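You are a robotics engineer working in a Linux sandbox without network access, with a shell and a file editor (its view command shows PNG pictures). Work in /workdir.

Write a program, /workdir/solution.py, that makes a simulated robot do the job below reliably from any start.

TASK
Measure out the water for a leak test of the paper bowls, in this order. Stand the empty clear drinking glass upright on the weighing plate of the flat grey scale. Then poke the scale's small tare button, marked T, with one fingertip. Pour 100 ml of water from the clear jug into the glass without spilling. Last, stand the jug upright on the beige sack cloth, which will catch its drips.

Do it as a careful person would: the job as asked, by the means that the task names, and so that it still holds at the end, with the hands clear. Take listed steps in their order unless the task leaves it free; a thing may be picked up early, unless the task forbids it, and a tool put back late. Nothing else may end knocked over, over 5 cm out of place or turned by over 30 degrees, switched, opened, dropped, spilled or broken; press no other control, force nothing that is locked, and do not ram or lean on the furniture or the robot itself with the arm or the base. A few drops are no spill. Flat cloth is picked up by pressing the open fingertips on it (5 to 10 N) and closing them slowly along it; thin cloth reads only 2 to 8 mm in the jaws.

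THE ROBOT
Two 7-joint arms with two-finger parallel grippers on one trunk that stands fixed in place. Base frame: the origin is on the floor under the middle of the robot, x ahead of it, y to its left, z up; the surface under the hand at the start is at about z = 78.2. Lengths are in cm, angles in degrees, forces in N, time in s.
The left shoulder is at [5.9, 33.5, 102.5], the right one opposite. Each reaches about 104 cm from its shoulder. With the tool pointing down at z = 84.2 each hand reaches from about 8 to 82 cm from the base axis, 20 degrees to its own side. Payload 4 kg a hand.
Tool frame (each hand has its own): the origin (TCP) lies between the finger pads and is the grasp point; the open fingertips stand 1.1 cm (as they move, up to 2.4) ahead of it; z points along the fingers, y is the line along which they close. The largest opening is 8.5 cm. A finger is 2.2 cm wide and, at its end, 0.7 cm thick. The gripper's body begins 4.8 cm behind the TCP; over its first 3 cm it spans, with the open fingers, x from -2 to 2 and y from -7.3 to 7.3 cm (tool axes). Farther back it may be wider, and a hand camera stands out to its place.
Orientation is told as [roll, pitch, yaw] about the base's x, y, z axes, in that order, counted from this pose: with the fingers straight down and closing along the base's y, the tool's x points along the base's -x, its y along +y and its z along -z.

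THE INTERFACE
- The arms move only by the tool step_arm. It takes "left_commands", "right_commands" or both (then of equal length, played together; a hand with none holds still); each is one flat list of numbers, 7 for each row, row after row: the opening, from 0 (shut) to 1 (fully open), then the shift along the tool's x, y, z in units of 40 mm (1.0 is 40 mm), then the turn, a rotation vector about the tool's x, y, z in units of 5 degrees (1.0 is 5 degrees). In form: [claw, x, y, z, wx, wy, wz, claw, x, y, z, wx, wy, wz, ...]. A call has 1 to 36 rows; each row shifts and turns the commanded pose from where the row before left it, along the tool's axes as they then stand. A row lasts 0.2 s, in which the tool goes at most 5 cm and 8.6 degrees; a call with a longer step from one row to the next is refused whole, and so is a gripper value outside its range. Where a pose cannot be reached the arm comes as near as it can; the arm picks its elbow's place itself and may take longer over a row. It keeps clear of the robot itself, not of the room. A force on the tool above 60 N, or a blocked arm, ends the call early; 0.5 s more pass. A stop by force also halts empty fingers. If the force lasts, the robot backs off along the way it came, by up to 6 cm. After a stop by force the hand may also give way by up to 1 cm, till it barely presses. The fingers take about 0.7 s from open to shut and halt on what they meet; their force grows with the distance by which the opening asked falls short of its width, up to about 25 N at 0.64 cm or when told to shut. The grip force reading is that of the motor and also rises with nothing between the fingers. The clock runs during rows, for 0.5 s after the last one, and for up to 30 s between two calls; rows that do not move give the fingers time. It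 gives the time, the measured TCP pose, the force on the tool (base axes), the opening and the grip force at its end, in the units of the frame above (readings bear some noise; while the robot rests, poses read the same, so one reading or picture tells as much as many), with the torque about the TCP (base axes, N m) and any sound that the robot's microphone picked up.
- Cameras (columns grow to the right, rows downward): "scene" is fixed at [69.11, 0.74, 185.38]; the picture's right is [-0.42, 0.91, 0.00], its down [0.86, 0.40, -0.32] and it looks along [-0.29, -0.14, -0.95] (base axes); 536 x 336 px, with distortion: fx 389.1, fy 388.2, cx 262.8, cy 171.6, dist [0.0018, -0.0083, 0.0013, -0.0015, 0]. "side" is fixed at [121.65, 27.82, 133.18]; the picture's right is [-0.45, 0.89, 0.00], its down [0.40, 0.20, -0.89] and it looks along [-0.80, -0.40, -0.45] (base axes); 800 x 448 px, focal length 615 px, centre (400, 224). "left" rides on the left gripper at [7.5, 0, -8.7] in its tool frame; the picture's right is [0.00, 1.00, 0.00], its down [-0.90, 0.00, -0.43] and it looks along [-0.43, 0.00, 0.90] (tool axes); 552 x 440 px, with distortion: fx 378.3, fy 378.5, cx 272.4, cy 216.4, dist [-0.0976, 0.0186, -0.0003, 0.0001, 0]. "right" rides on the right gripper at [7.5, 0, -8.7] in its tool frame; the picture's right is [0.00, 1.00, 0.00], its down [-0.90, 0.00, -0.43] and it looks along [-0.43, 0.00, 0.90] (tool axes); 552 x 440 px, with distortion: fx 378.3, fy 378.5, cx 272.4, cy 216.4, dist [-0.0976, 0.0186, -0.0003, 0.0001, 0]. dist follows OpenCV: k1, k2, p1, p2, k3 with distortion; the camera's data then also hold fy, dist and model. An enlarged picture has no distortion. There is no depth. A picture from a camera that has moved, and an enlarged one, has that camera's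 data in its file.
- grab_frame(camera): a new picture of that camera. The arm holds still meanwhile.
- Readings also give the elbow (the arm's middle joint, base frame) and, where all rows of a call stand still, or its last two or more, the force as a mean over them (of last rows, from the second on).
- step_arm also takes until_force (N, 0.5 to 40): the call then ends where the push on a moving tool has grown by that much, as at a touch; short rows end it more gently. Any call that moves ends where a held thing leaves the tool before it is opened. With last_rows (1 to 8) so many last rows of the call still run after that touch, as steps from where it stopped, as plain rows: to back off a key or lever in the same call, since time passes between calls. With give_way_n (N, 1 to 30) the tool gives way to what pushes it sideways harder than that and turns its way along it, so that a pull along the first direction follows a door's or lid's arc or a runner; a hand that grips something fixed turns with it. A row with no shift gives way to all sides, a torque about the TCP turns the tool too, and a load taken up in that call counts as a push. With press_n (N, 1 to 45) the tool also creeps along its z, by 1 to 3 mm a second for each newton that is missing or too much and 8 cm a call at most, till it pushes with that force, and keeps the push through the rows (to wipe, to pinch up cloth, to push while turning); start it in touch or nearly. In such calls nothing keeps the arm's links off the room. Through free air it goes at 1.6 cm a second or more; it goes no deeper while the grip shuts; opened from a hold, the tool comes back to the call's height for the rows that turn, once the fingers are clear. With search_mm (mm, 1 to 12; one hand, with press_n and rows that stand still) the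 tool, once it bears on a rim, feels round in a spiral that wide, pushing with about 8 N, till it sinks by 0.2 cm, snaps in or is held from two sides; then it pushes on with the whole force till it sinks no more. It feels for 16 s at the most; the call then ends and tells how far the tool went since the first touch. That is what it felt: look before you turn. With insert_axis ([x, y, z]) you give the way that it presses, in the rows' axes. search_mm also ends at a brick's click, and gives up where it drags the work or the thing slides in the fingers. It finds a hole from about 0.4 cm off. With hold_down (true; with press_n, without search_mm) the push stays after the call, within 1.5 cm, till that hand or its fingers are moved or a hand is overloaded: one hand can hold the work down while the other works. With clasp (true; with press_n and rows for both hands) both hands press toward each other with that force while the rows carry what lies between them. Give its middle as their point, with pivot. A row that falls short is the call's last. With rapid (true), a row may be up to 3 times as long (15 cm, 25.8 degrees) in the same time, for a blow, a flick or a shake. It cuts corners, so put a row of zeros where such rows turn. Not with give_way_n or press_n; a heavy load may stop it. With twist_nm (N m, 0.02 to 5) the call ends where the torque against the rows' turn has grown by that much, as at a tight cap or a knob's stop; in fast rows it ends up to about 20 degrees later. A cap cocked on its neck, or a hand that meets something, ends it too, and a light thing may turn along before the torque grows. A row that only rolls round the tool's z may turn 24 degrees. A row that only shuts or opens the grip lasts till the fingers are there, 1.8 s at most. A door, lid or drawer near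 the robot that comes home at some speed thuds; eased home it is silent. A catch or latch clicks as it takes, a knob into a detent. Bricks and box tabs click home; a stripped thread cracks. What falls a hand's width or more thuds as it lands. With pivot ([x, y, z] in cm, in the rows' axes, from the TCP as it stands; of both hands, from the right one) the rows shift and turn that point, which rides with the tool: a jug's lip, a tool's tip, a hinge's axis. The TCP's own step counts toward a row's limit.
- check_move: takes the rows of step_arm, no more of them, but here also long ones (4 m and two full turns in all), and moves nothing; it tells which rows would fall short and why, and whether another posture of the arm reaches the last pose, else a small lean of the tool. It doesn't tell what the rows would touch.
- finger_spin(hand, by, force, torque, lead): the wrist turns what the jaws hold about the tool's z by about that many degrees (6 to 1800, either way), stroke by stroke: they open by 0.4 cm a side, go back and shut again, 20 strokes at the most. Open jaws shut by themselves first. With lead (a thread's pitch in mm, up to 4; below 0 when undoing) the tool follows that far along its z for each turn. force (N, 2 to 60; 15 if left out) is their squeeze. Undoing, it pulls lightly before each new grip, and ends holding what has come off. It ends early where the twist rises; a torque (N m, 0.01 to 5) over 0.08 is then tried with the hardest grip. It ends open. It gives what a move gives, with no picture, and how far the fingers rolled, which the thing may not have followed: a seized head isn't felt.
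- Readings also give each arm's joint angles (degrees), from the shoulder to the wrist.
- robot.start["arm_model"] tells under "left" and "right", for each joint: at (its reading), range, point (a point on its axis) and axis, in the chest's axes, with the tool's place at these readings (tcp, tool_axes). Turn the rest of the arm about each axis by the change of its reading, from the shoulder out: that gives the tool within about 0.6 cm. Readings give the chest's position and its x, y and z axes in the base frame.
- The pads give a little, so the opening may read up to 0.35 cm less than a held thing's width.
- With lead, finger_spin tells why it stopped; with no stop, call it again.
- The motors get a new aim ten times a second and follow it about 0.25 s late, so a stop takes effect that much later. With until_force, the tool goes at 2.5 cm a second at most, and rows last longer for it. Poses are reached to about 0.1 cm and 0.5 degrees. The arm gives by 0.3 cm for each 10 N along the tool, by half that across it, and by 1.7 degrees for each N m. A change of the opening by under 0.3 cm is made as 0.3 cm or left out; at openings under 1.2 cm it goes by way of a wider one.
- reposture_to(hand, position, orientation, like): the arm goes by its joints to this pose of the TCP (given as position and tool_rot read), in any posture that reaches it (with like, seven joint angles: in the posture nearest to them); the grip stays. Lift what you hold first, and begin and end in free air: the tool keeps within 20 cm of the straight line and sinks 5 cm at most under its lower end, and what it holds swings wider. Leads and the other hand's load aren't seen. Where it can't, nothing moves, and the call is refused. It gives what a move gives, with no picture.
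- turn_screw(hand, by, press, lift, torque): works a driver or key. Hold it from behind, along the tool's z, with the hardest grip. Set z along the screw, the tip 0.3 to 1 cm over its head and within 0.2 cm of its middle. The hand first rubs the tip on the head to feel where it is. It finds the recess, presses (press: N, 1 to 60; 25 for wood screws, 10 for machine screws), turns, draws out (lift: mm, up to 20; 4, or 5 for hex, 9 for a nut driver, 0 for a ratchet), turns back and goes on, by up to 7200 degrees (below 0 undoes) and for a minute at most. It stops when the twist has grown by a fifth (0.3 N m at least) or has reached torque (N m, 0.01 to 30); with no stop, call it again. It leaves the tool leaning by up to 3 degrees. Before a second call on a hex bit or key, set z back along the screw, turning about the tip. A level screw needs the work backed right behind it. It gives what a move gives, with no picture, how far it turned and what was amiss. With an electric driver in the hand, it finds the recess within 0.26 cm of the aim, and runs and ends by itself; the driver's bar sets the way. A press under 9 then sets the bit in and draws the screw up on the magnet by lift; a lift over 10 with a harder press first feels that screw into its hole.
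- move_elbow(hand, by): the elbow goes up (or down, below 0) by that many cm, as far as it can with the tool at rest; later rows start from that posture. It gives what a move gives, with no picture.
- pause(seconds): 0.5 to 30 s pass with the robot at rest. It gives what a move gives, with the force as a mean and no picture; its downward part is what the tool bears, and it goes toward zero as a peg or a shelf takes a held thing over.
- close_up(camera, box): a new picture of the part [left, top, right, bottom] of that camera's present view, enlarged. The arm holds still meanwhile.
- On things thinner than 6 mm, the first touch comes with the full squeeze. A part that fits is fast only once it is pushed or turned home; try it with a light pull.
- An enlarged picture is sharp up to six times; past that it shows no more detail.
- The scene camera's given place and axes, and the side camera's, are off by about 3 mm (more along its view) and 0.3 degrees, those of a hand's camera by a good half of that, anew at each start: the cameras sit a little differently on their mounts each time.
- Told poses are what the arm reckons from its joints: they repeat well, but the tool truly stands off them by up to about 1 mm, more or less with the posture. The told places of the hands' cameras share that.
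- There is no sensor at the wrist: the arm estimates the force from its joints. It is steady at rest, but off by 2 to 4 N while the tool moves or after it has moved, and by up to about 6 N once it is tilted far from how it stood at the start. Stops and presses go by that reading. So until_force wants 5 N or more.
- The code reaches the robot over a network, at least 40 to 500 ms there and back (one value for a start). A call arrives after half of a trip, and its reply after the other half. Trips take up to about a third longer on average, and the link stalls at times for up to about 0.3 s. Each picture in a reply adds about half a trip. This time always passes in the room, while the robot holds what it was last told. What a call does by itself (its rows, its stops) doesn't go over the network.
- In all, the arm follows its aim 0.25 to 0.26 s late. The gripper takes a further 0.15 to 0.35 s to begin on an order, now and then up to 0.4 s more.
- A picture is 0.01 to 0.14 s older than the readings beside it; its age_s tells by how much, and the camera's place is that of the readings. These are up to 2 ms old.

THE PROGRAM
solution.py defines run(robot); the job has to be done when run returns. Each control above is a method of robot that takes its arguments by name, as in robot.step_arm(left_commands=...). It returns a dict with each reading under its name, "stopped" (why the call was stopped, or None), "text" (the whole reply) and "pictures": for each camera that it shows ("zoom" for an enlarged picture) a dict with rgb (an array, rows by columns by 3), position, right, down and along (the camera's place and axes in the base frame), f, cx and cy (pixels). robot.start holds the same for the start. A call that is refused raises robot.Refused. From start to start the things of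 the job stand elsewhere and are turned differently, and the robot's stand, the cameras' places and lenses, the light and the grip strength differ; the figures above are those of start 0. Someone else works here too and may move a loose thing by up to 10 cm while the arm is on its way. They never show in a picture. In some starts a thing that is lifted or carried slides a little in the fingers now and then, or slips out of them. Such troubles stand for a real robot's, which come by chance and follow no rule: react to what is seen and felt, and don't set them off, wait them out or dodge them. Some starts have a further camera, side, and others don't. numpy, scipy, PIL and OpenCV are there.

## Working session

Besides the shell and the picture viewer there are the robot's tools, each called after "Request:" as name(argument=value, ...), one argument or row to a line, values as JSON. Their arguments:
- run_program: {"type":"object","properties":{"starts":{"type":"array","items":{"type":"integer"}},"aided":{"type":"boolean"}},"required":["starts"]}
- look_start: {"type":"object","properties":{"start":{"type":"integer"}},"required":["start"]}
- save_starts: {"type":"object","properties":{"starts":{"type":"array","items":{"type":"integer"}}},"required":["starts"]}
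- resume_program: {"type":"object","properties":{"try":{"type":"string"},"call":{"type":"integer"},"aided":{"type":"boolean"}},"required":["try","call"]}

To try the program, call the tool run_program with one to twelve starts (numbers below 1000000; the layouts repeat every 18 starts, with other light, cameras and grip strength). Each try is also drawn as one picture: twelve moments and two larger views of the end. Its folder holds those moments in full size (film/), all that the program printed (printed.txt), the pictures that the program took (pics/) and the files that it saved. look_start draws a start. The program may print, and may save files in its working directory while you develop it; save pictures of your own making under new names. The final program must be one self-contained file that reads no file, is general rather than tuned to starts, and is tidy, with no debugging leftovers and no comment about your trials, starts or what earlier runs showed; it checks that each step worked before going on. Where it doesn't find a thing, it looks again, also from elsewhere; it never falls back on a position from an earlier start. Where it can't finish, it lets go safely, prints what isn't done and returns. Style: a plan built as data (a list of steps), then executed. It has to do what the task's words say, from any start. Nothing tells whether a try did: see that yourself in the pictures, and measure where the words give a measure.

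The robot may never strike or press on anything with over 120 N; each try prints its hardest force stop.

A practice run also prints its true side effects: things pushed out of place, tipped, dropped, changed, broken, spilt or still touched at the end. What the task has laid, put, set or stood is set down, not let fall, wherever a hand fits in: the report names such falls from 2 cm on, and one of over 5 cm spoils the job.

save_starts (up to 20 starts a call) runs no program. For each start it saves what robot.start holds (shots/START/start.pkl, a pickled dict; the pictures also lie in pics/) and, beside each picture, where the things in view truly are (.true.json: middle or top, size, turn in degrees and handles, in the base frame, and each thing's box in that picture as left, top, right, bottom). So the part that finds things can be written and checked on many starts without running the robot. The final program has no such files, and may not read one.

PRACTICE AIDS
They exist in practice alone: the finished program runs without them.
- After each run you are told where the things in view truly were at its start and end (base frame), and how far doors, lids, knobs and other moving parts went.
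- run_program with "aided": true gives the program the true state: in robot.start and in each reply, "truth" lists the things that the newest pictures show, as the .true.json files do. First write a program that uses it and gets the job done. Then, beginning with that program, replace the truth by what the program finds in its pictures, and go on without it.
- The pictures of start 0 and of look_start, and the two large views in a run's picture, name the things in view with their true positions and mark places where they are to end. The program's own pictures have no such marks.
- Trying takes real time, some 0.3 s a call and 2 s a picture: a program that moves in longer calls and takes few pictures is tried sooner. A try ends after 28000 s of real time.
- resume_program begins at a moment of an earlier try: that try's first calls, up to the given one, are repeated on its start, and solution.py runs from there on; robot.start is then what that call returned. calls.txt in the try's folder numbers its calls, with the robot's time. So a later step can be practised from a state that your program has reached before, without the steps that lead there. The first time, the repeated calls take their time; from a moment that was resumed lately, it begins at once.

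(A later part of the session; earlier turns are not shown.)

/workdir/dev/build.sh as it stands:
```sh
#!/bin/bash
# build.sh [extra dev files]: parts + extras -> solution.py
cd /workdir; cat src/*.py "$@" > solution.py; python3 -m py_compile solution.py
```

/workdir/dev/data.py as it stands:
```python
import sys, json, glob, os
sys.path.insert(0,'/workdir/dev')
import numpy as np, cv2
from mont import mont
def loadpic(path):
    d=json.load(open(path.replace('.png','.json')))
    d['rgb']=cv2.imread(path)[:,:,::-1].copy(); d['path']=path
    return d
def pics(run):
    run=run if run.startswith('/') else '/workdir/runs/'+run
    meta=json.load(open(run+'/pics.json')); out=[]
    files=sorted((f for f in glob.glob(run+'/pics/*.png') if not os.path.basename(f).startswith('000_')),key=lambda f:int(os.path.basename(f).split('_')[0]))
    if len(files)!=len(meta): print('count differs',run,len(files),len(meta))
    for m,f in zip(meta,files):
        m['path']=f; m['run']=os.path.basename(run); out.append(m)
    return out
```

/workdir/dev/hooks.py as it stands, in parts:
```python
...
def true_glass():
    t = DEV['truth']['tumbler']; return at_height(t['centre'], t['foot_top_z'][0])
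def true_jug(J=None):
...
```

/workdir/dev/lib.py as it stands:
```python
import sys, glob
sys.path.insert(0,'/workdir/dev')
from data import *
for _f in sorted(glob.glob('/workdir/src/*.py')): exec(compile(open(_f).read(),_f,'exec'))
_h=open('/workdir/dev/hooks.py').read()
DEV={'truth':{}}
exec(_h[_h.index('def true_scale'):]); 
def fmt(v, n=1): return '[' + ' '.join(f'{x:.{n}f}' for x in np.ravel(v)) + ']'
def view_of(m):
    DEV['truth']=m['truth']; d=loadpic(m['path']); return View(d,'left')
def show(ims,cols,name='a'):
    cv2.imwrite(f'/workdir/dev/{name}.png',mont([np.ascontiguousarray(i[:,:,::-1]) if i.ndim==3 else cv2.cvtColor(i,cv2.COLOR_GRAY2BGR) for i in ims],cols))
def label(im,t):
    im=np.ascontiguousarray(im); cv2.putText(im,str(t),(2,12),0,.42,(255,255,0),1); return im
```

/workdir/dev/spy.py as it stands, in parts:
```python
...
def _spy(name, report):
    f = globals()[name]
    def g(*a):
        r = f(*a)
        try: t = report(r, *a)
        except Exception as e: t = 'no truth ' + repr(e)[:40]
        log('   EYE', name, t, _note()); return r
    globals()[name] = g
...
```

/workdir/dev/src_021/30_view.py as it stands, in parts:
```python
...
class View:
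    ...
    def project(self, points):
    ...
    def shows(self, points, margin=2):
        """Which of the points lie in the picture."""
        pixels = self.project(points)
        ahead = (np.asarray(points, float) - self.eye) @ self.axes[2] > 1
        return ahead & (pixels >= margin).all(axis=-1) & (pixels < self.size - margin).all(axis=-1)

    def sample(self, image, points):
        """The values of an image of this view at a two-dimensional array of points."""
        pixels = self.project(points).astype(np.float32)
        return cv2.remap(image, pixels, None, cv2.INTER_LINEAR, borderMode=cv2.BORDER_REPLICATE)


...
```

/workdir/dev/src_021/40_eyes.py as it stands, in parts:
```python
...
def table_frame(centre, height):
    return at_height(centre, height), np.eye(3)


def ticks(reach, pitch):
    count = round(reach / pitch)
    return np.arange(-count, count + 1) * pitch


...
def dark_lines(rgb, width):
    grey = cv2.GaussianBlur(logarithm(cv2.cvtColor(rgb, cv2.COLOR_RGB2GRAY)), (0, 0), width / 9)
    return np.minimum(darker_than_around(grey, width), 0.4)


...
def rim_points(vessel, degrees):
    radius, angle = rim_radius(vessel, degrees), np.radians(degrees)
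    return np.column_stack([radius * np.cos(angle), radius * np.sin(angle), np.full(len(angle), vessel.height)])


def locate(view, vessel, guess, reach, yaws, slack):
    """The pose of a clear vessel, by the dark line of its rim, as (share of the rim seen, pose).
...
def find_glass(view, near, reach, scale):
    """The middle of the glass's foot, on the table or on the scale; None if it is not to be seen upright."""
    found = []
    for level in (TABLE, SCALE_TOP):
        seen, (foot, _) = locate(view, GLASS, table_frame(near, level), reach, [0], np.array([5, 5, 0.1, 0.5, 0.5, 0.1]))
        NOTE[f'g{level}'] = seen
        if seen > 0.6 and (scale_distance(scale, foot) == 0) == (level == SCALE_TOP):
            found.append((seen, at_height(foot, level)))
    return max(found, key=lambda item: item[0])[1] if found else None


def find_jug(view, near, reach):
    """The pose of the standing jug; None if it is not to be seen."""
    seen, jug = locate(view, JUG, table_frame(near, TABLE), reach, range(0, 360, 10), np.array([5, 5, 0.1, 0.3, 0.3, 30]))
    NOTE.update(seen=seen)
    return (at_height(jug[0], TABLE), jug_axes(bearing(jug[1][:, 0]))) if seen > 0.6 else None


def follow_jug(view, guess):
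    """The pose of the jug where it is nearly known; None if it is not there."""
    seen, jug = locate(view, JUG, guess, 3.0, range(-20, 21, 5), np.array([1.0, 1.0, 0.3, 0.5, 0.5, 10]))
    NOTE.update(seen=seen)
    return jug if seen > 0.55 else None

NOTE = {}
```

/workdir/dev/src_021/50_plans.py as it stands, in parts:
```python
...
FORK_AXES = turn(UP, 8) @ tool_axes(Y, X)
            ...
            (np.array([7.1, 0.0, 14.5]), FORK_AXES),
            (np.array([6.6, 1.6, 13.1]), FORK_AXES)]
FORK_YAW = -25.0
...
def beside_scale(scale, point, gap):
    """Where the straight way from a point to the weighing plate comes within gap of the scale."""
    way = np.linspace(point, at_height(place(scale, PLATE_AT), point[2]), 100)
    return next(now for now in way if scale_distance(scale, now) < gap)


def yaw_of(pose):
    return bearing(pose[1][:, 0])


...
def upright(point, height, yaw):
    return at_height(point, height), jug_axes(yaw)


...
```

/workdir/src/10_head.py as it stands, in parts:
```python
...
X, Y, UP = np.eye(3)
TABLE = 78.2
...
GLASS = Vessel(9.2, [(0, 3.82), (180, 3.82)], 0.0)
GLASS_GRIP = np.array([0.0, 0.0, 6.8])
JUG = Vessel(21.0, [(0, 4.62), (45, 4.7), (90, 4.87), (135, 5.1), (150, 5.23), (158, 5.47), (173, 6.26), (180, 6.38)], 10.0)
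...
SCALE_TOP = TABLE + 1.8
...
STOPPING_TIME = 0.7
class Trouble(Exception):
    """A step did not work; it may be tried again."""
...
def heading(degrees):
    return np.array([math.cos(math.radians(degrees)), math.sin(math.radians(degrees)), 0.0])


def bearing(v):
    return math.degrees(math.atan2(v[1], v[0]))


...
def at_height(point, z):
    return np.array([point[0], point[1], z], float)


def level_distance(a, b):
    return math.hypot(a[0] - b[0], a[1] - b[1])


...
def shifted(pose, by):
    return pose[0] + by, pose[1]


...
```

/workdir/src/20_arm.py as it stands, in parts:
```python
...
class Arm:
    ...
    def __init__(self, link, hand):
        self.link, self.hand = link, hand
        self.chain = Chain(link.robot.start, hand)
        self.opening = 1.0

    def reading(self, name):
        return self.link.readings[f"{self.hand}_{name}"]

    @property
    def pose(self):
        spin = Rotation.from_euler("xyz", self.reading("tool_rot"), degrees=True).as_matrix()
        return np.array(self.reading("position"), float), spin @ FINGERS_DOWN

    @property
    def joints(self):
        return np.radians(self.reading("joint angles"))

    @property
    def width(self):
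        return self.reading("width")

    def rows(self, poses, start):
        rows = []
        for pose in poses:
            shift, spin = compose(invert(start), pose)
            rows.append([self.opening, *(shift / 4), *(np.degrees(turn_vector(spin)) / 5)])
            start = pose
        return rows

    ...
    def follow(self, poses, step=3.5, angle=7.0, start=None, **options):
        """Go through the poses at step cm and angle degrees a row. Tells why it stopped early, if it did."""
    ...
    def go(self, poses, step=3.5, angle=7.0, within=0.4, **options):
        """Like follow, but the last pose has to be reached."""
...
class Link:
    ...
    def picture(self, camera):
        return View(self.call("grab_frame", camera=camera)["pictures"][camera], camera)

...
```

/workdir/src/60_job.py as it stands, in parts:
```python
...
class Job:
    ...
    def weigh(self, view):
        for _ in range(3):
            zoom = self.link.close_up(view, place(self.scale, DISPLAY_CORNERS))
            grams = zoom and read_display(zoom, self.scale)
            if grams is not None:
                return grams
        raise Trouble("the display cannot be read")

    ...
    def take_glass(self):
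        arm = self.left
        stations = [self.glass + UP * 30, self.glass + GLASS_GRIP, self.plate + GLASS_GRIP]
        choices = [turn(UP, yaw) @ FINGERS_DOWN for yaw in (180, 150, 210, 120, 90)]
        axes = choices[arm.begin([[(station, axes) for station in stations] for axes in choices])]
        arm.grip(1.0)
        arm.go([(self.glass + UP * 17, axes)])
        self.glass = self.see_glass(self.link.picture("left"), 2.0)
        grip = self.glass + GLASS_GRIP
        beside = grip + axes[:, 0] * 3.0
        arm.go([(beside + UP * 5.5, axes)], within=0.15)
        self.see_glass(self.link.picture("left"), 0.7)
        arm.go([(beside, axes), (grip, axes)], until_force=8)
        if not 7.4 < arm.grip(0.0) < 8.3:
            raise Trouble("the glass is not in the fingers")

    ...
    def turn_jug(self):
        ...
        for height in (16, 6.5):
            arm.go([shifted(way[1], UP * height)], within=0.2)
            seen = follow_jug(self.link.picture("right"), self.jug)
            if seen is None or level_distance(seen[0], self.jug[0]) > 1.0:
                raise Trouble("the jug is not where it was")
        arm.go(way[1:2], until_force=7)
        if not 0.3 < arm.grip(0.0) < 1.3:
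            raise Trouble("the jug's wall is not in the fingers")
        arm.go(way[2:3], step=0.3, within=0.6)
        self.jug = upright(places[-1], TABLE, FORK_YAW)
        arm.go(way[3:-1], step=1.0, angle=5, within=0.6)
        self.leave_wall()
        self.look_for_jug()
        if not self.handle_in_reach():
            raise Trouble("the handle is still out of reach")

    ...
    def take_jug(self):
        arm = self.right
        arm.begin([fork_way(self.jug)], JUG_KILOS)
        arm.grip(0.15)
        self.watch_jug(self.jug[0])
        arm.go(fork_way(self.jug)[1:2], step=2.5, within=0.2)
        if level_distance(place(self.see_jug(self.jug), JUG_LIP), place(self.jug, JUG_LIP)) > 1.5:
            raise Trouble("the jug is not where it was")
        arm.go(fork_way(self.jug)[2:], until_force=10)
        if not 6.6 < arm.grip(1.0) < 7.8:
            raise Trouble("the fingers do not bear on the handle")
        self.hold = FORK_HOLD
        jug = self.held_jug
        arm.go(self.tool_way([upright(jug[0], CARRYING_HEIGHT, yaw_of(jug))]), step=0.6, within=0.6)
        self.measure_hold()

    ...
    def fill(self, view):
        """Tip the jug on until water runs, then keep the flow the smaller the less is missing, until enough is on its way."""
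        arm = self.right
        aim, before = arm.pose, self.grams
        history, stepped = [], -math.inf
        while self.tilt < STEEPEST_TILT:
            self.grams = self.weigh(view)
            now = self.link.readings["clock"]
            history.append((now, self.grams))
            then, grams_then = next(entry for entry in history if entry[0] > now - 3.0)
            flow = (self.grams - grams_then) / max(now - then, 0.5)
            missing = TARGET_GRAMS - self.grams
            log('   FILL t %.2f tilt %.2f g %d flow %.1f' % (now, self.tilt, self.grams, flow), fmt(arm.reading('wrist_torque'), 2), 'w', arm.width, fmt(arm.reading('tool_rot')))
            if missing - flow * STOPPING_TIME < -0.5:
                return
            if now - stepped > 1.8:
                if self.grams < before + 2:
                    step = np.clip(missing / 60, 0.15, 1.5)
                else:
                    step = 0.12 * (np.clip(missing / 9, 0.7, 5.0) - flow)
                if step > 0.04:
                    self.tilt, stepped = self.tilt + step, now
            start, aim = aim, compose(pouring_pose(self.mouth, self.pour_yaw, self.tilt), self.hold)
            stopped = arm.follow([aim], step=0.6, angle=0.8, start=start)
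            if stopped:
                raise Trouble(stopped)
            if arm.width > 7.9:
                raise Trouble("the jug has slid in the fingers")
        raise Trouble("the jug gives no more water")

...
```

View /workdir/dev/a.png

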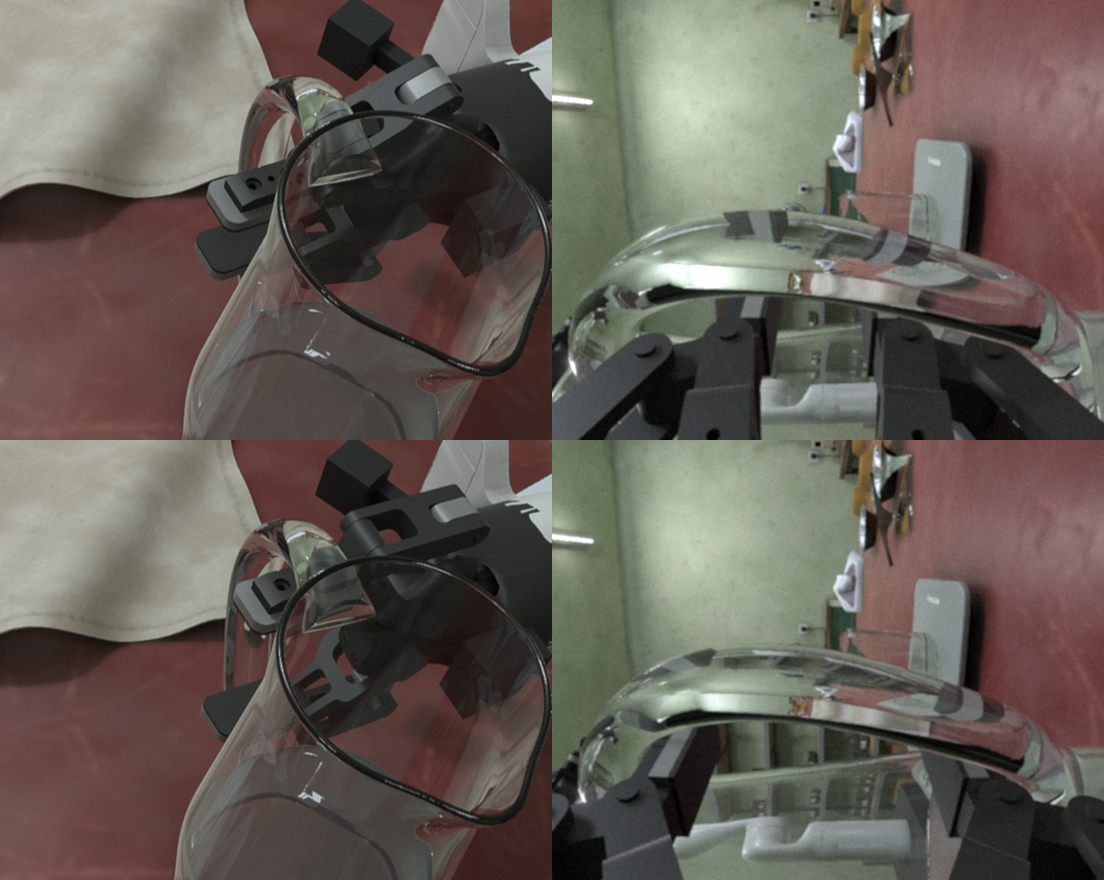

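```bash
cd /workdir; cat > dev/e8.py <<'EOF'
import sys; sys.path.insert(0,'/workdir/dev')
from lib import *
import time
def glass_sag(view, foot):
    lines = dark_lines(view.rgb, 25)
    outline = rim_points(GLASS, np.arange(0.0, 360.0, 4.0))
    shifts = np.array([[x, y, -z] for x in ticks(0.6, 0.1) for y in ticks(0.3, 0.1) for z in np.arange(-0.6, 4.0, 0.1)])
    points = foot + shifts[:, None] + outline
    scores = (view.sample(lines, points) * view.shows(points)).mean(axis=1)
    return shifts[scores.argmax()], scores.max()
ms=pics('/workdir/runs/023_start10'); out=[]
for m in ms:
    v=view_of(m); foot=np.array(m['left'][0])-GLASS_GRIP
    t=time.time(); r=glass_sag(v,foot); print(fmt(r[0],2), '%.2f'%r[1], 'true', fmt(true_glass()-foot,2), '%.2f'%(time.time()-t))
    im=v.rgb.copy()
    for p in v.project(foot+r[0]+rim_points(GLASS,np.arange(0.,360,8))): cv2.circle(im,tuple(int(x) for x in p),2,(0,255,0),-1)
    out.append(cv2.resize(im,None,fx=.6,fy=.6))
show(out[2:6],4)
EOF
python3 dev/e8.py; grep -h -A1 "grab_frame left _run_code>stand_glass>take_glass\|look_for_glass>search" runs/022_*/log.txt | grep EYE | cut -c1-90
```

```text
[0.30 -0.10 0.20] 0.16 true [-0.21 -0.01 -0.06] 0.17
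[0.30 0.00 0.20] 0.17 true [-0.17 0.04 -0.11] 0.14
[-0.60 -0.10 -1.50] 0.16 true [-0.23 0.02 -0.04] 0.14
[0.40 -0.10 0.20] 0.16 true [-0.16 0.01 -0.05] 0.13
[-0.20 -0.10 -3.90] 0.24 true [-0.25 -0.05 -3.10] 0.13
[-0.20 -0.10 -3.90] 0.25 true [-0.35 0.00 -3.12] 0.13
[-0.10 -0.10 -3.70] 0.23 true [-0.32 0.06 -3.11] 0.13
[0.00 0.00 -3.10] 0.21 true [-0.36 0.10 -3.13] 0.13
[0.10 -0.10 -2.90] 0.22 true [-0.30 0.05 -3.08] 0.13
   EYE find_glass [0.22 -0.08 0.00] strength=0.18 g78.2=0.61 g80.0=0.47
   EYE find_glass [0.20 -0.10 0.00] strength=0.16 g78.2=0.88 g80.0=0.43
   EYE find_glass [0.43 -0.06 0.00] strength=0.18 g78.2=0.70 g80.0=0.47
   EYE find_glass [0.16 -0.05 0.00] strength=0.20 g78.2=0.93 g80.0=0.52
   EYE find_glass [0.14 -0.04 0.00] strength=0.20 g78.2=0.93 g80.0=0.52
   EYE find_glass [0.15 -0.06 0.00] strength=0.17 g78.2=0.95 g80.0=0.49
   EYE find_glass [0.29 -0.09 0.00] strength=0.16 g78.2=0.77 g80.0=0.42
   EYE find_glass [0.19 -0.03 0.00] strength=0.39 g78.2=0.81 g80.0=1.00
   EYE find_glass [-0.03 0.10 0.00] strength=0.23 g78.2=0.85 g80.0=0.72
   EYE find_glass [0.03 0.09 0.00] strength=0.17 g78.2=0.94 g80.0=0.43
   EYE find_glass NONE strength=0.12 g78.2=0.19 g80.0=0.38
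   EYE find_glass [-0.12 0.18 0.00] strength=0.26 g78.2=0.95 g80.0=0.70
   EYE find_glass [0.03 0.10 0.00] strength=0.18 g78.2=0.97 g80.0=0.47
   EYE find_glass [0.12 0.10 0.00] strength=0.22 g78.2=0.76 g80.0=0.59
   EYE find_glass [-0.14 0.21 0.00] strength=0.38 g78.2=0.84 g80.0=1.00
   EYE find_glass [0.42 -0.06 0.00] strength=0.25 g78.2=0.91 g80.0=0.66
   EYE find_glass [0.28 0.05 0.00] strength=0.18 g78.2=1.00 g80.0=0.48
   EYE find_glass [0.35 0.08 0.00] strength=0.15 g78.2=0.75 g80.0=0.37
   EYE find_glass [0.40 -0.04 0.00] strength=0.38 g78.2=0.81 g80.0=1.00
   EYE find_glass [0.09 0.29 0.00] strength=0.21 g78.2=0.81 g80.0=0.57
   EYE find_glass [-0.01 0.03 0.00] strength=0.23 g78.2=0.91 g80.0=0.71
   EYE find_glass [0.18 0.00 0.00] strength=0.22 g78.2=0.78 g80.0=0.54
   EYE find_glass [-0.03 0.11 0.00] strength=0.39 g78.2=0.82 g80.0=1.00
   EYE find_glass [0.02 0.22 0.00] strength=0.25 g78.2=0.89 g80.0=0.72
   EYE find_glass [0.08 0.06 0.00] strength=0.19 g78.2=0.99 g80.0=0.51
   EYE find_glass [0.21 0.04 0.00] strength=0.16 g78.2=0.75 g80.0=0.39
   EYE find_glass [0.05 0.18 0.00] strength=0.38 g78.2=0.82 g80.0=1.00
   EYE find_glass [0.29 0.27 0.00] strength=0.27 g78.2=0.89 g80.0=0.77
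   EYE find_glass [0.26 0.18 0.00] strength=0.14 g78.2=0.78 g80.0=0.38
   EYE find_glass NONE strength=0.13 g78.2=0.14 g80.0=0.34
   EYE find_glass [0.28 0.23 0.00] strength=0.19 g78.2=0.99 g80.0=0.48
   EYE find_glass [0.29 0.23 0.00] strength=0.23 g78.2=0.88 g80.0=0.62
   EYE find_glass [0.34 0.25 0.00] strength=0.18 g78.2=0.69 g80.0=0.45
   EYE find_glass [0.24 0.21 0.00] strength=0.37 g78.2=0.79 g80.0=1.00
```

View /workdir/dev/a.png

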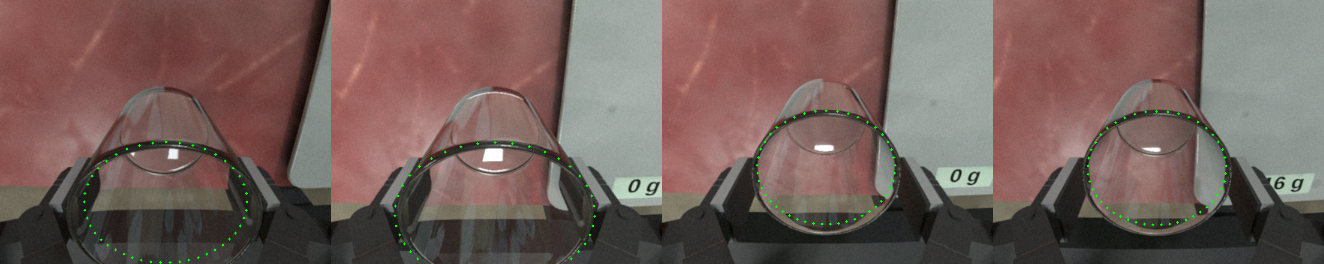

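```bash
cd /workdir; cut -c1-170 runs/022_start11/log.txt | sed -n 9,36p; cat > dev/e8.py <<'EOF'
import sys; sys.path.insert(0,'/workdir/dev')
from lib import *
def rim_drop(view, foot, side):
    drops = np.arange(-1.5, 4.5, 0.05)
    arc = foot + rim_points(GLASS, side + np.arange(-50.0, 51.0, 2.0))
    s=view.sample(dark_lines(view.rgb, 25), arc - drops[:, None, None] * UP).mean(axis=1)
    return drops[s.argmax()], s
ms=pics('/workdir/runs/023_start10'); out=[]
for m in ms:
    v=view_of(m); foot=np.array(m['left'][0])-GLASS_GRIP
    r,s=rim_drop(v,foot,0); print('%.2f'%r, 'true', fmt(true_glass()-foot,2), fmt(s[::5],2))
EOF
python3 dev/e8.py
```

```text
7 check_move every row is in reach
8 step_arm stand_glass>take_glass>grip l t23.9 [35.1 44.3 108.2] [0 0 180] F [1.4 0.2 -0.4] w 8.52 g 0.0 q [-20 0 2 100 -0 80 22]  
9 step_arm stand_glass>take_glass>go l t25.4 [35.0 44.2 95.1] [0 -0 -180] F [-1.2 2.3 -2.3] w 8.52 g 0.1 q [-23 8 -2 118 0 55 21]  
10 grab_frame left _run_code>stand_glass>take_glass
   EYE find_glass [0.03 0.09 0.00] strength=0.17 g78.2=0.94 g80.0=0.43
   !! MOVED tumbler [35.1, 44.2, 82.8] -> [38.5, 38.8, 82.8] -68.0 0
11 step_arm stand_glass>take_glass>go l t27.0 [38.1 44.3 90.5] [-0 0 180] F [0.0 4.3 0.6] w 8.52 g 0.0 q [-22 15 -2 118 1 47 19]  
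12 grab_frame left _run_code>stand_glass>take_glass
   EYE find_glass NONE strength=0.12 g78.2=0.19 g80.0=0.38
   TROUBLE the glass is not where it was
   !! MOVED tumbler [38.8, 38.4, 82.8] -> [39.7, 36.8, 82.8] -70.0 0
13 step_arm _run_module_as_main>_run_code>leave_glass l t29.8 [38.1 44.3 98.6] [-0 0 180] F [0.1 1.5 -2.4] w 8.52 g 0.1 q [-22 8 -2 109 0 62 19]  
14 step_arm _run_code>leave_glass>grip l t30.9 [38.1 44.3 98.6] [-0 0 180] F [0.0 1.6 -2.3] w 8.52 g 0.1 q [-22 8 -2 109 0 62 19]  
15 step_arm search>aim>rise l t32.6 [38.1 44.4 113.1] [-0 0 180] F [1.0 1.2 -0.7] w 8.52 g 0.0 q [-21 3 -2 87 0 89 20]  
16 reposture_to aim>begin>swing l t38.5 [30.4 10.0 108.9] [0 26 -180] F [2.0 2.2 -1.4] w 8.52 g 0.1 q [65 -7 0 111 25 67 -72]  
17 grab_frame left stand_glass>look_for_scale>search
   EYE find_scale [-0.00 0.28 0.00][0.0 0.0 0.5] score=0.80 contrast=0.52
18 step_arm search>aim>rise l t40.1 [30.5 10.1 113.0] [0 26 -180] F [-0.4 1.7 -1.5] w 8.52 g 0.0 q [68 -8 4 104 25 74 -69]  
19 step_arm aim>begin>swing l t43.3 [28.9 42.2 108.9] [-0 25 -135] F [3.1 -0.1 -0.3] w 8.52 g 0.0 q [50 -30 23 122 36 81 -79]  
20 grab_frame left stand_glass>look_for_glass>search
   EYE find_glass [-0.12 0.18 0.00] strength=0.26 g78.2=0.95 g80.0=0.70
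21 reposture_to take_glass>begin>swing l t49.4 [39.6 37.1 108.2] [0 -0 -180] F [1.0 2.1 -0.2] w 8.52 g 0.1 q [-7 4 -0 96 0 80 7]  
22 check_move every row is in reach
23 step_arm stand_glass>take_glass>grip l t50.7 [39.6 37.1 108.2] [0 -0 180] F [1.5 2.4 0.3] w 8.52 g 0.1 q [-7 4 -0 96 0 80 7]  
24 step_arm stand_glass>take_glass>go l t52.2 [39.6 36.9 95.1] [0 0 -180] F [0.4 1.7 -0.9] w 8.52 g 0.0 q [-7 11 -0 114 -0 56 7]  
25 grab_frame left _run_code>stand_glass>take_glass
   EYE find_glass [0.03 0.10 0.00] strength=0.18 g78.2=0.97 g80.0=0.47
26 step_arm stand_glass>take_glass>go l t53.8 [42.7 36.9 90.5] [-0 -0 180] F [-0.8 2.3 0.8] w 8.52 g 0.1 q [-6 19 -0 113 0 48 6]  
0.45 true [-0.21 -0.01 -0.06] [0.06 0.07 0.07 0.07 0.06 0.03 0.17 0.32 0.35 0.20 0.11 0.08 0.06 0.05 0.06 0.08 0.08 0.09 0.09 0.09 0.09 0.08 0.08 0.07]
0.55 true [-0.17 0.04 -0.11] [0.07 0.07 0.07 0.07 0.07 0.04 0.06 0.28 0.36 0.28 0.14 0.09 0.07 0.06 0.06 0.07 0.08 0.09 0.09 0.09 0.09 0.09 0.09 0.09]
0.45 true [-0.23 0.02 -0.04] [0.07 0.07 0.08 0.08 0.06 0.03 0.18 0.32 0.35 0.20 0.10 0.07 0.06 0.06 0.06 0.07 0.08 0.08 0.08 0.08 0.07 0.06 0.05 0.05]
0.65 true [-0.16 0.01 -0.05] [0.07 0.08 0.09 0.11 0.08 0.06 0.06 0.23 0.33 0.31 0.16 0.10 0.08 0.06 0.06 0.05 0.05 0.06 0.06 0.06 0.05 0.04 0.03 0.02]
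3.35 true [-0.25 -0.05 -3.10] [0.02 0.02 0.03 0.03 0.04 0.05 0.06 0.07 0.08 0.09 0.11 0.12 0.12 0.12 0.13 0.14 0.19 0.29 0.35 0.38 0.37 0.22 0.11 0.07]
3.40 true [-0.35 0.00 -3.12] [0.02 0.02 0.03 0.03 0.04 0.06 0.06 0.07 0.08 0.09 0.11 0.11 0.11 0.12 0.12 0.14 0.19 0.28 0.34 0.37 0.37 0.22 0.11 0.07]
3.40 true [-0.32 0.06 -3.11] [0.02 0.03 0.03 0.02 0.03 0.05 0.06 0.07 0.08 0.08 0.09 0.10 0.11 0.11 0.12 0.13 0.18 0.29 0.35 0.38 0.38 0.23 0.12 0.08]
3.30 true [-0.36 0.10 -3.13] [0.03 0.02 0.02 0.02 0.03 0.05 0.05 0.07 0.08 0.09 0.10 0.11 0.12 0.13 0.13 0.15 0.22 0.31 0.36 0.38 0.34 0.18 0.10 0.07]
3.30 true [-0.30 0.05 -3.08] [0.03 0.02 0.02 0.03 0.03 0.04 0.06 0.07 0.07 0.08 0.10 0.10 0.10 0.11 0.12 0.13 0.20 0.28 0.34 0.37 0.31 0.17 0.10 0.08]
```

```bash
cd /workdir; grep -h "turn_jug>g\|leave_wall" runs/022_start10/log.txt | cut -c1-150; grep -h "EYE follow_jug" runs/022_*/log.txt | awk '{print}' | sed 's/guess.*true \[/ true [/' | cut -c18-170 | head -50
```

```text
71 step_arm _run_code>turn_jug>grip r t144.6 [42.5 -34.8 115.5] [-0 0 -83] F [0.1 -0.3 0.3] w 4.28 g 0.1 q [-4 7 -2 79 0 94 100]  
72 step_arm _run_code>turn_jug>go r t145.7 [42.5 -34.8 111.5] [-0 0 -83] F [0.6 0.5 -0.5] w 4.28 g 0.0 q [-5 7 -2 86 0 87 100]  
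74 step_arm _run_code>turn_jug>go r t147.7 [42.5 -34.8 102.0] [0 -0 -84] F [0.1 0.3 0.2] w 4.28 g 0.1 q [-5 10 -2 101 0 69 99]  
76 step_arm _run_code>turn_jug>go r t151.4 [42.5 -34.8 95.5] [0 -0 -83] F [1.2 -0.5 0.0] w 4.28 g 0.0 q [-5 14 -2 109 1 57 99]  
77 step_arm _run_code>turn_jug>grip r t153.4 [42.4 -34.9 95.5] [-1 -0 -84] F [-2.6 -1.4 0.6] w 0.68 g 23.6 q [-5 14 -2 108 1 58 98]  
78 step_arm _run_code>turn_jug>go r t156.2 [42.6 -34.6 97.4] [1 0 -83] F [0.4 0.7 -14.3] w 0.8 g 23.8 q [-5 12 -3 107 0 60 100]  
79 step_arm _run_code>turn_jug>go r t164.7 [46.0 -23.7 97.3] [0 0 155] F [0.0 0.2 -14.8] w 0.68 g 24.2 q [19 18 8 100 -2 63 -35]  
80 step_arm _run_code>turn_jug>leave_wall r t167.2 [46.0 -23.6 96.3] [1 0 155] F [-0.7 -1.6 -10.5] w 0.65 g 23.5 q [20 19 8 100 -2 62 -36] stopped in 
81 step_arm turn_jug>leave_wall>grip r t168.9 [46.0 -23.7 96.2] [-0 0 155] F [-0.7 0.7 -0.4] w 3.4 g 0.1 q [19 18 8 101 -3 61 -35]  
82 step_arm _run_code>turn_jug>leave_wall r t171.2 [46.1 -23.7 104.3] [-0 0 155] F [0.4 -0.2 -0.5] w 3.4 g 0.0 q [19 14 8 90 -2 75 -36]  
83 step_arm turn_jug>leave_wall>rise r t172.5 [46.0 -23.7 113.0] [-0 0 155] F [0.2 1.0 -0.8] w 3.4 g 0.1 q [19 13 8 77 -2 90 -36]  
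84 step_arm turn_jug>leave_wall>grip r t174.6 [46.0 -23.7 113.0] [-0 0 155] F [0.0 0.6 -0.3] w 8.52 g 0.1 q [19 13 8 76 -2 90 -36]  
 [0.14 -0.12 0.01][-0.0 0.1 1.9] lip [0.31 0.20 0.02]  true [46.8 -34.2 78.2] ypr [96.2 0.0 -0.0] strength=0.34 seen=0.95
 [0.09 -0.21 0.03][-0.2 0.2 1.4] lip [0.29 0.20 0.06]  true [46.8 -34.2 78.2] ypr [96.2 0.0 -0.0] strength=0.32 seen=0.82
 [0.31 -0.06 -0.13][0.1 -0.1 -0.1] lip [0.22 -0.18 -0.14]  true [44.3 -27.8 78.2] ypr [-23.7 0.0 -0.0] strength=0.32 seen=0.91
 [-0.08 -0.07 0.00][-0.1 0.7 -2.0] lip [0.25 0.13 0.09]  true [45.2 -28.1 82.0] ypr [-19.0 -2.4 0.4] strength=0.26 seen=0.69
 [-0.18 0.42 0.63][0.0 0.2 -3.7] lip [-0.24 0.89 0.53]  true [66.0 -5.9 84.6] ypr [-6.9 -25.0 -2.1] strength=0.24 seen=0.63
 [-0.06 0.02 -0.28][0.1 0.3 -0.1] lip [0.19 -0.02 -0.16]  true [65.8 -5.9 84.9] ypr [-4.9 -41.7 -2.6] strength=0.28 seen=0.72
 [-0.79 -0.09 0.83][-0.4 0.8 -3.8] lip [0.16 0.66 0.90]  true [75.7 -16.3 82.0] ypr [-58.9 -1.2 -1.3] strength=0.29 seen=0.78
 [0.30 0.03 -0.07][-0.2 -0.4 0.1] lip [0.17 -0.08 -0.11]  true [75.8 -16.0 78.3] ypr [-59.1 0.0 0.0] strength=0.37 seen=0.99
 [0.00 -0.10 -0.03][-0.3 -0.1 -0.8] lip [-0.02 0.12 -0.04]  true [31.6 -25.1 78.2] ypr [-3.3 -0.0 0.1] strength=0.23 seen=0.65
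 [-0.13 -0.09 -0.20][-0.1 0.6 -2.5] lip [0.11 0.24 -0.12]  true [32.4 -25.1 81.9] ypr [-2.0 -2.5 0.4] strength=0.29 seen=0.80
 [-0.33 -0.12 -0.35][0.2 0.4 -1.3] lip [-0.04 -0.05 -0.35]  true [59.8 10.4 84.8] ypr [3.0 -24.8 -1.6] strength=0.30 seen=0.84
 [-0.49 0.10 0.05][-0.1 0.5 0.7] lip [-0.29 0.04 -0.11]  true [59.3 10.6 85.8] ypr [2.3 -42.0 -1.5] strength=0.30 seen=0.84
 [-0.93 -0.13 0.44][-0.4 0.9 -3.8] lip [-0.12 0.73 0.52]  true [70.0 -14.7 81.9] ypr [-44.9 -0.7 -0.8] strength=0.28 seen=0.78
 [0.16 -0.13 -0.30][-0.2 -0.5 -0.0] lip [-0.04 -0.02 -0.35]  true [70.0 -14.5 78.3] ypr [-45.0 0.2 0.0] strength=0.38 seen=1.00
 [0.32 -0.07 -0.43][-0.2 0.0 0.1] lip [-0.26 -0.22 -0.42]  true [40.2 -18.5 78.2] ypr [-136.0 0.0 -0.0] strength=0.28 seen=0.84
 [0.41 -0.07 -0.40][-0.1 -0.0 0.6] lip [-0.35 -0.20 -0.40]  true [40.2 -18.5 78.2] ypr [-136.0 0.0 -0.0] strength=0.24 seen=0.59
 [0.45 -0.07 0.12][-0.1 -0.3 -0.7] lip [0.32 -0.07 0.08]  true [39.9 -21.0 78.2] ypr [-21.1 0.0 0.0] strength=0.29 seen=0.80
 [0.07 -0.31 0.20][-1.4 -0.0 -2.7] lip [0.24 0.46 0.20]  true [40.6 -21.0 82.0] ypr [-18.8 -1.5 1.2] strength=0.29 seen=0.81
 [0.22 0.15 -0.22][-0.0 0.4 -1.8] lip [0.42 0.35 -0.02]  true [60.4 2.7 84.3] ypr [-1.8 -24.8 -1.2] strength=0.31 seen=0.82
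 [0.02 0.16 -0.02][-0.7 0.8 -0.7] lip [0.22 0.51 0.27]  true [59.5 2.7 85.3] ypr [-2.1 -42.0 -1.2] strength=0.31 seen=0.86
 [-0.58 -0.14 0.88][-1.8 0.5 -3.9] lip [0.41 0.94 0.93]  true [69.8 -18.1 81.9] ypr [-44.1 -0.7 0.8] strength=0.28 seen=0.74
 [0.54 0.18 0.13][-0.3 -0.7 0.1] lip [0.41 0.00 0.05]  true [69.6 -18.1 78.3] ypr [-43.7 0.1 0.0] strength=0.38 seen=1.00
 [0.16 -0.04 -0.37][-0.2 -0.2 -0.2] lip [-0.11 -0.04 -0.39]  true [37.6 -31.4 78.2] ypr [165.0 0.0 -0.0] strength=0.35 seen=0.94
 [0.20 0.18 -0.14][0.1 -0.2 0.4] lip [-0.14 -0.08 -0.17]  true [37.6 -31.4 78.2] ypr [165.0 0.0 -0.0] strength=0.24 seen=0.67
 [0.19 0.10 -0.18][-0.0 -0.1 -0.5] lip [0.19 0.09 -0.19]  true [40.1 -26.5 78.2] ypr [-22.9 0.0 -0.0] strength=0.28 seen=0.78
 [-0.39 -0.13 0.31][-1.7 0.1 -5.6] lip [0.08 1.16 0.32]  true [40.7 -26.4 82.0] ypr [-18.8 -1.5 1.2] strength=0.28 seen=0.81
 [-0.16 0.03 -0.39][0.1 0.3 -1.5] lip [0.11 0.16 -0.34]  true [60.9 -1.7 84.4] ypr [0.9 -24.8 -2.2] strength=0.29 seen=0.75
 [-0.33 0.14 -0.12][-0.1 0.4 0.4] lip [-0.08 0.14 -0.17]  true [59.4 -1.4 85.7] ypr [-2.1 -41.7 -1.7] strength=0.31 seen=0.88
 [-0.94 -0.00 0.65][0.2 0.7 -3.4] lip [-0.09 0.76 0.71]  true [73.8 -16.7 82.6] ypr [-59.0 -0.6 -1.0] strength=0.30 seen=0.79
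 [0.16 0.07 -0.24][-0.0 -0.4 0.2] lip [0.06 0.01 -0.28]  true [74.0 -16.4 78.3] ypr [-59.1 0.1 0.0] strength=0.38 seen=1.00
 [0.02 0.00 0.07][-0.2 0.0 -1.0] lip [-0.16 -0.10 0.07]  true [39.3 -30.7 78.2] ypr [132.5 0.0 -0.1] strength=0.33 seen=0.86
 [0.07 0.41 0.48][0.3 -0.1 -0.2] lip [-0.26 -0.21 0.47]  true [39.3 -30.7 78.2] ypr [132.5 0.0 -0.1] strength=0.26 seen=0.65
 [0.16 0.03 -0.16][-0.1 -0.1 -0.7] lip [0.15 0.09 -0.17]  true [43.1 -20.9 78.2] ypr [-20.9 0.1 -0.0] strength=0.27 seen=0.77
 [-0.48 0.30 0.31][1.1 0.9 -4.4] lip [-0.03 0.42 0.40]  true [43.6 -21.3 81.9] ypr [-17.2 -2.2 -1.3] strength=0.27 seen=0.73
 [-0.30 -0.06 -0.40][-0.2 0.8 -0.8] lip [0.14 0.06 -0.29]  true [65.2 -0.5 84.4] ypr [-10.0 -24.9 -1.0] strength=0.30 seen=0.77
 [-0.43 -0.36 -0.27][-1.6 0.9 0.2] lip [0.09 0.19 -0.20]  true [63.9 0.1 85.9] ypr [-14.0 -42.6 0.6] strength=0.32 seen=0.88
 [-0.92 -0.04 0.53][0.3 0.3 -3.4] lip [-0.20 0.81 0.56]  true [75.9 -18.4 82.8] ypr [-59.1 -0.3 -1.0] strength=0.30 seen=0.78
 [0.05 0.03 -0.20][-0.1 -0.3 -0.1] lip [0.03 0.11 -0.24]  true [76.2 -18.2 78.3] ypr [-60.0 0.1 -0.0] strength=0.38 seen=1.00
 [-0.13 0.29 -0.39][0.1 -0.0 0.9] lip [-0.18 0.11 -0.39]  true [46.4 -17.6 78.2] ypr [17.2 0.0 -0.0] strength=0.31 seen=0.91
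 [-0.19 0.36 -0.25][0.1 0.2 12.2] lip [0.32 -0.97 -0.23]  true [46.4 -17.6 78.2] ypr [17.2 0.0 -0.0] strength=0.27 seen=0.75
 [0.57 0.10 -0.04][-0.2 -0.3 -0.7] lip [0.51 0.06 -0.08]  true [46.1 -21.4 78.2] ypr [-21.1 0.0 0.0] strength=0.28 seen=0.78
 [0.51 0.06 -0.06][-0.1 -0.3 -0.8] lip [0.44 0.04 -0.10]  true [46.4 -21.4 78.2] ypr [-20.2 -0.0 0.0] strength=0.29 seen=0.77
 [0.04 -0.35 0.31][-2.3 0.1 -5.3] lip [0.41 1.01 0.33]  true [46.8 -21.2 81.9] ypr [-16.1 -2.0 1.7] strength=0.25 seen=0.72
 [-0.12 0.12 -0.32][-0.0 0.8 -1.9] lip [0.34 0.26 -0.15]  true [69.4 -2.1 84.2] ypr [-14.1 -24.9 -2.1] strength=0.31 seen=0.79
 [-0.25 0.18 -0.26][-0.1 1.1 -0.3] lip [0.28 0.16 0.01]  true [68.4 -2.0 85.7] ypr [-17.8 -42.8 -1.5] strength=0.31 seen=0.84
 [-1.12 -0.02 0.74][-0.5 0.8 -3.3] lip [0.03 0.98 0.80]  true [82.0 -16.5 82.8] ypr [-59.9 -0.9 -0.6] strength=0.30 seen=0.81
 [0.14 0.36 -0.14][-0.1 -0.4 -0.4] lip [0.36 0.24 -0.19]  true [81.8 -16.2 78.3] ypr [-58.8 0.0 -0.0] strength=0.39 seen=1.00
```

```bash
cd /workdir; cat > dev/e9.py <<'EOF'
import sys; sys.path.insert(0,'/workdir/dev')
from lib import *
rng=np.random.default_rng(0)
G=[];Jg=[];W=[]
for run in sorted(glob.glob('/workdir/runs/022_*')):
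    for m in pics(run):
        w=m['who']
        if w.endswith('take_glass') and 'tumbler' in m['truth']:
            v=view_of(m); g=true_glass()
            for k in range(3):
                q=g+heading(rng.uniform(0,360))*rng.uniform(6,10)
                s,p=locate(v,GLASS,table_frame(q,TABLE),4,[0],np.array([5,5,.1,.5,.5,.1]))
                if level_distance(p[0],g)>1: G.append(s)
        if w.endswith('look_for_glass>search'):
            v=view_of(m); g=true_glass(); v.rgb=v.rgb.copy()
            hull=cv2.convexHull(v.project(np.vstack([g+rim_points(GLASS,np.arange(0.,360,20))*[1.2,1.2,h] for h in (0,1.05)])).astype(np.int32))
            mask=np.zeros(v.rgb.shape[:2],np.uint8); cv2.fillConvexPoly(mask,hull,255); v.rgb=cv2.inpaint(v.rgb,mask,3,cv2.INPAINT_TELEA)
            s,p=locate(v,GLASS,table_frame(v.eye,TABLE),28,[0],np.array([5,5,.1,.5,.5,.1])); W.append((round(s,2),m['run'][4:],fmt(p[0][:2],0)))
        if (m['name']=='grab_frame' and w.endswith('turn_jug') and 'watch' not in w) or (m['name']=='close_up' and 'take_jug>see_jug' in w):
            v=view_of(m); j=true_jug()
            for k in range(2):
                q=shifted(j,heading(rng.uniform(0,360))*rng.uniform(5,10))
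                s,p=locate(v,JUG,q,3.0,range(-20,21,5),np.array([1.0,1.0,.3,.5,.5,10]))
                if level_distance(p[0],j[0])>1: Jg.append(s)
print('glass',np.round(sorted(G)[-8:],2),len(G)); print('jug',np.round(sorted(Jg)[-8:],2),len(Jg)); print(sorted(W)[-8:])
EOF
python3 dev/e9.py
```

```text
glass [0.29 0.32 0.32 0.32 0.33 0.39 0.4  0.42] 54
jug [0.22 0.22 0.23 0.24 0.26 0.3  0.34 0.38] 34
[(np.float64(0.39), 'start8', '[35 13]'), (np.float64(0.41), 'start11', '[23 8]'), (np.float64(0.43), 'start10', '[26 7]'), (np.float64(0.45), 'start10', '[27 -2]'), (np.float64(0.46), 'start8', '[26 4]'), (np.float64(0.47), 'start10', '[26 7]'), (np.float64(0.47), 'start9', '[26 17]'), (np.float64(0.47), 'start9', '[30 4]')]
```

```bash
cd /workdir; for d in runs/022_*; do echo $d; grep -h "FILL\|POURED" $d/log.txt | cut -c1-46 | tail -6 | tr '\n' '|' | sed 's/   FILL//g; s/\[[^|]*//g'; echo; done
```

```text
runs/022_start10
 t 317.10 tilt 71.71 g 95 flow 0.8 | t 318.40 tilt 71.71 g 97 flow 1.2 | t 319.80 tilt 71.71 g 98 flow 1.1 | t 321.00 tilt 71.71 g 99 flow 0.8 | t 322.30 tilt 71.71 g 100 flow 0.8 |   POURED 102|
runs/022_start11
 t 268.20 tilt 71.77 g 89 flow 0.0 | t 269.50 tilt 71.77 g 94 flow 1.9 | t 270.80 tilt 71.77 g 97 flow 3.1 | t 272.10 tilt 71.77 g 99 flow 1.9 | t 273.40 tilt 71.77 g 101 flow 1.5 |   POURED 103|
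runs/022_start12
 t 271.50 tilt 71.22 g 94 flow 1.1 | t 272.90 tilt 71.22 g 96 flow 1.1 | t 274.20 tilt 71.22 g 98 flow 1.5 | t 275.60 tilt 71.22 g 99 flow 1.1 | t 276.90 tilt 71.22 g 100 flow 0.7 |   POURED 99|
runs/022_start7
 t 256.20 tilt 71.12 g 99 flow 1.0 | t 257.20 tilt 71.12 g 99 flow 0.5 | t 258.10 tilt 71.12 g 100 flow 0.7 | t 259.10 tilt 71.12 g 100 flow 0.3 | t 260.10 tilt 71.17 g 101 flow 0.7 |   POURED 99|
runs/022_start8
 t 282.60 tilt 71.43 g 95 flow 1.1 | t 283.90 tilt 71.43 g 97 flow 1.1 | t 285.20 tilt 71.43 g 98 flow 1.2 | t 286.40 tilt 71.43 g 99 flow 0.8 | t 287.80 tilt 71.43 g 100 flow 0.8 |   POURED 102|
runs/022_start9
 t 291.80 tilt 71.46 g 96 flow -1.1 | t 292.70 tilt 71.46 g 96 flow -1.1 | t 293.60 tilt 71.68 g 97 flow 0.4 | t 294.50 tilt 71.68 g 98 flow 0.7 | t 295.40 tilt 71.68 g 100 flow 1.5 |   POURED 103|
```

```bash
cd /workdir; cat > dev/sub.py <<'EOF'
def sub(path, old, new):
    s=open(path).read(); assert s.count(old)==1, (path, old, s.count(old))
    open(path,'w').write(s.replace(old,new))
H,A,E,P,J=['/workdir/src/'+n for n in ('10_head.py','20_arm.py','40_eyes.py','50_plans.py','60_job.py')]
EOF
python3 - <<'EOF'
import sys; sys.path.insert(0,'/workdir/dev')
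from sub import *
sub(J,"if missing - flow * STOPPING_TIME < -0.5:","if missing - flow * STOPPING_TIME < 0.6:")
sub(E,'''        if seen > 0.6 and (scale_distance''','''        if seen > (0.65 if reach > 10 else 0.5) and (scale_distance''')
sub(E,"return jug if seen > 0.55 else None","return jug if seen > 0.48 else None")
sub(E,'''def find_jug(view, near, reach):''','''def rim_drop(view, tool):
    """How far the held glass's rim seems to lie under its place in the fingers, by its arc next to the camera."""
    drops = np.arange(-1.5, 4.5, 0.05)
    arc = tool[0] - GLASS_GRIP + rim_points(GLASS, yaw_of(tool) + np.arange(-50.0, 51.0, 2.0))
    darkness = view.sample(dark_lines(view.rgb, 25), arc - drops[:, None, None] * UP).mean(axis=1)
    NOTE.update(darkness=darkness.max())
    return drops[darkness.argmax()] if darkness.max() > 0.18 else math.inf


def find_jug(view, near, reach):''')
sub(P,"(np.array([6.6, 1.6, 13.1]), FORK_AXES)]","(np.array([6.6, 1.3, 13.1]), FORK_AXES)]")
sub(J,'''        arm = self.left
        grip, axes = arm.pose
        rest = self.plate + GLASS_GRIP
        edge = beside_scale(self.scale, grip, 5.3)
        arm.go([(point, axes) for point in (grip + UP * 1.5, edge + UP * 1.5, at_height(edge, rest[2] + 1.2), rest + UP * 1.2)],
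               step=0.7)
        self.glass = self.plate
        arm.follow([(rest - UP * 0.6, axes)], step=0.2, until_force=6)
''','''        """Carry the glass to the scale and over its edge, watching that it hangs high enough in the fingers."""
        arm = self.left
        axes = arm.pose[1]
        first_drop = rim_drop(self.link.picture("left"), arm.pose)
        edge = beside_scale(self.scale, self.glass, 5.3)
        arm.go([(foot + GLASS_GRIP + UP * 1.5, axes) for foot in (self.glass, edge)], step=0.7)
        slid = 0.0
        for foot in (edge, edge + 3.5 * heading(bearing(self.plate - edge))):
            allowed = -math.inf
            while slid > allowed + 0.5:
                arm.go([(at_height(foot, SCALE_TOP + 1.3 + slid) + GLASS_GRIP, axes)], step=0.7)
                allowed, slid = slid, max(slid, rim_drop(self.link.picture("left"), arm.pose) - first_drop)
                if not slid < 2.0:
                    arm.go([(at_height(edge, arm.pose[0][2]), axes)], step=0.7)
                    raise Trouble("the glass has slid in the fingers")
        self.glass = self.plate
        arm.go([(self.plate + GLASS_GRIP + UP * (1.3 + slid), axes)], step=0.7)
        arm.follow([(self.plate + GLASS_GRIP - UP * 0.6, axes)], step=0.2, until_force=6)
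''')
sub(J,'''        arm.go(way[2:3], step=0.3, within=0.6)
        self.jug = upright(places[-1], TABLE, FORK_YAW)
        arm.go(way[3:-1], step=1.0, angle=5, within=0.6)
''','''        unloaded = arm.lift
        arm.go(way[2:3], step=0.3, within=0.6)
        if arm.lift < unloaded + 8:
            raise Trouble("the jug has slid in the fingers")
        self.jug = upright(places[-1], TABLE, FORK_YAW)
        arm.go(way[3:-1], step=0.5, angle=5, within=0.6, until_force=9)
''')
sub(A,'''    def rows(self, poses, start):''','''    @property
    def lift(self):
        """The weight that the hand bears, give or take the reading's offset."""
        return -self.reading("ft_force")[2]

    def rows(self, poses, start):''')
sub(J,'''        if not 6.6 < arm.grip(1.0) < 7.8:
            raise''','''        for _ in range(3):
            if arm.grip(1.0) > 6.6:
                break
            arm.follow([shifted(arm.pose, -0.35 * arm.pose[1][:, 2])])
        if not 6.6 < arm.width < 7.8:
            raise''')
EOF
cat >> dev/spy.py <<'EOF'
_spy('rim_drop', lambda r, *a: '%.2f' % r)
EOF
dev/build.sh dev/hooks.py dev/spy.py; grep -n "first_drop" solution.py
```

```text
894:        first_drop = rim_drop(self.link.picture("left"), arm.pose)
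902:                allowed, slid = slid, max(slid, rim_drop(self.link.picture("left"), arm.pose) - first_drop)
```

```bash
cd /workdir; python3 - <<'EOF'
import sys; sys.path.insert(0,'/workdir/dev')
from sub import *
sub(J,'first_drop = rim_drop(self.link.picture("left"), arm.pose)','first_drop = np.clip(rim_drop(self.link.picture("left"), arm.pose), -0.5, 1.0)')
EOF
dev/build.sh dev/hooks.py dev/spy.py
```

```text
(no output)
```

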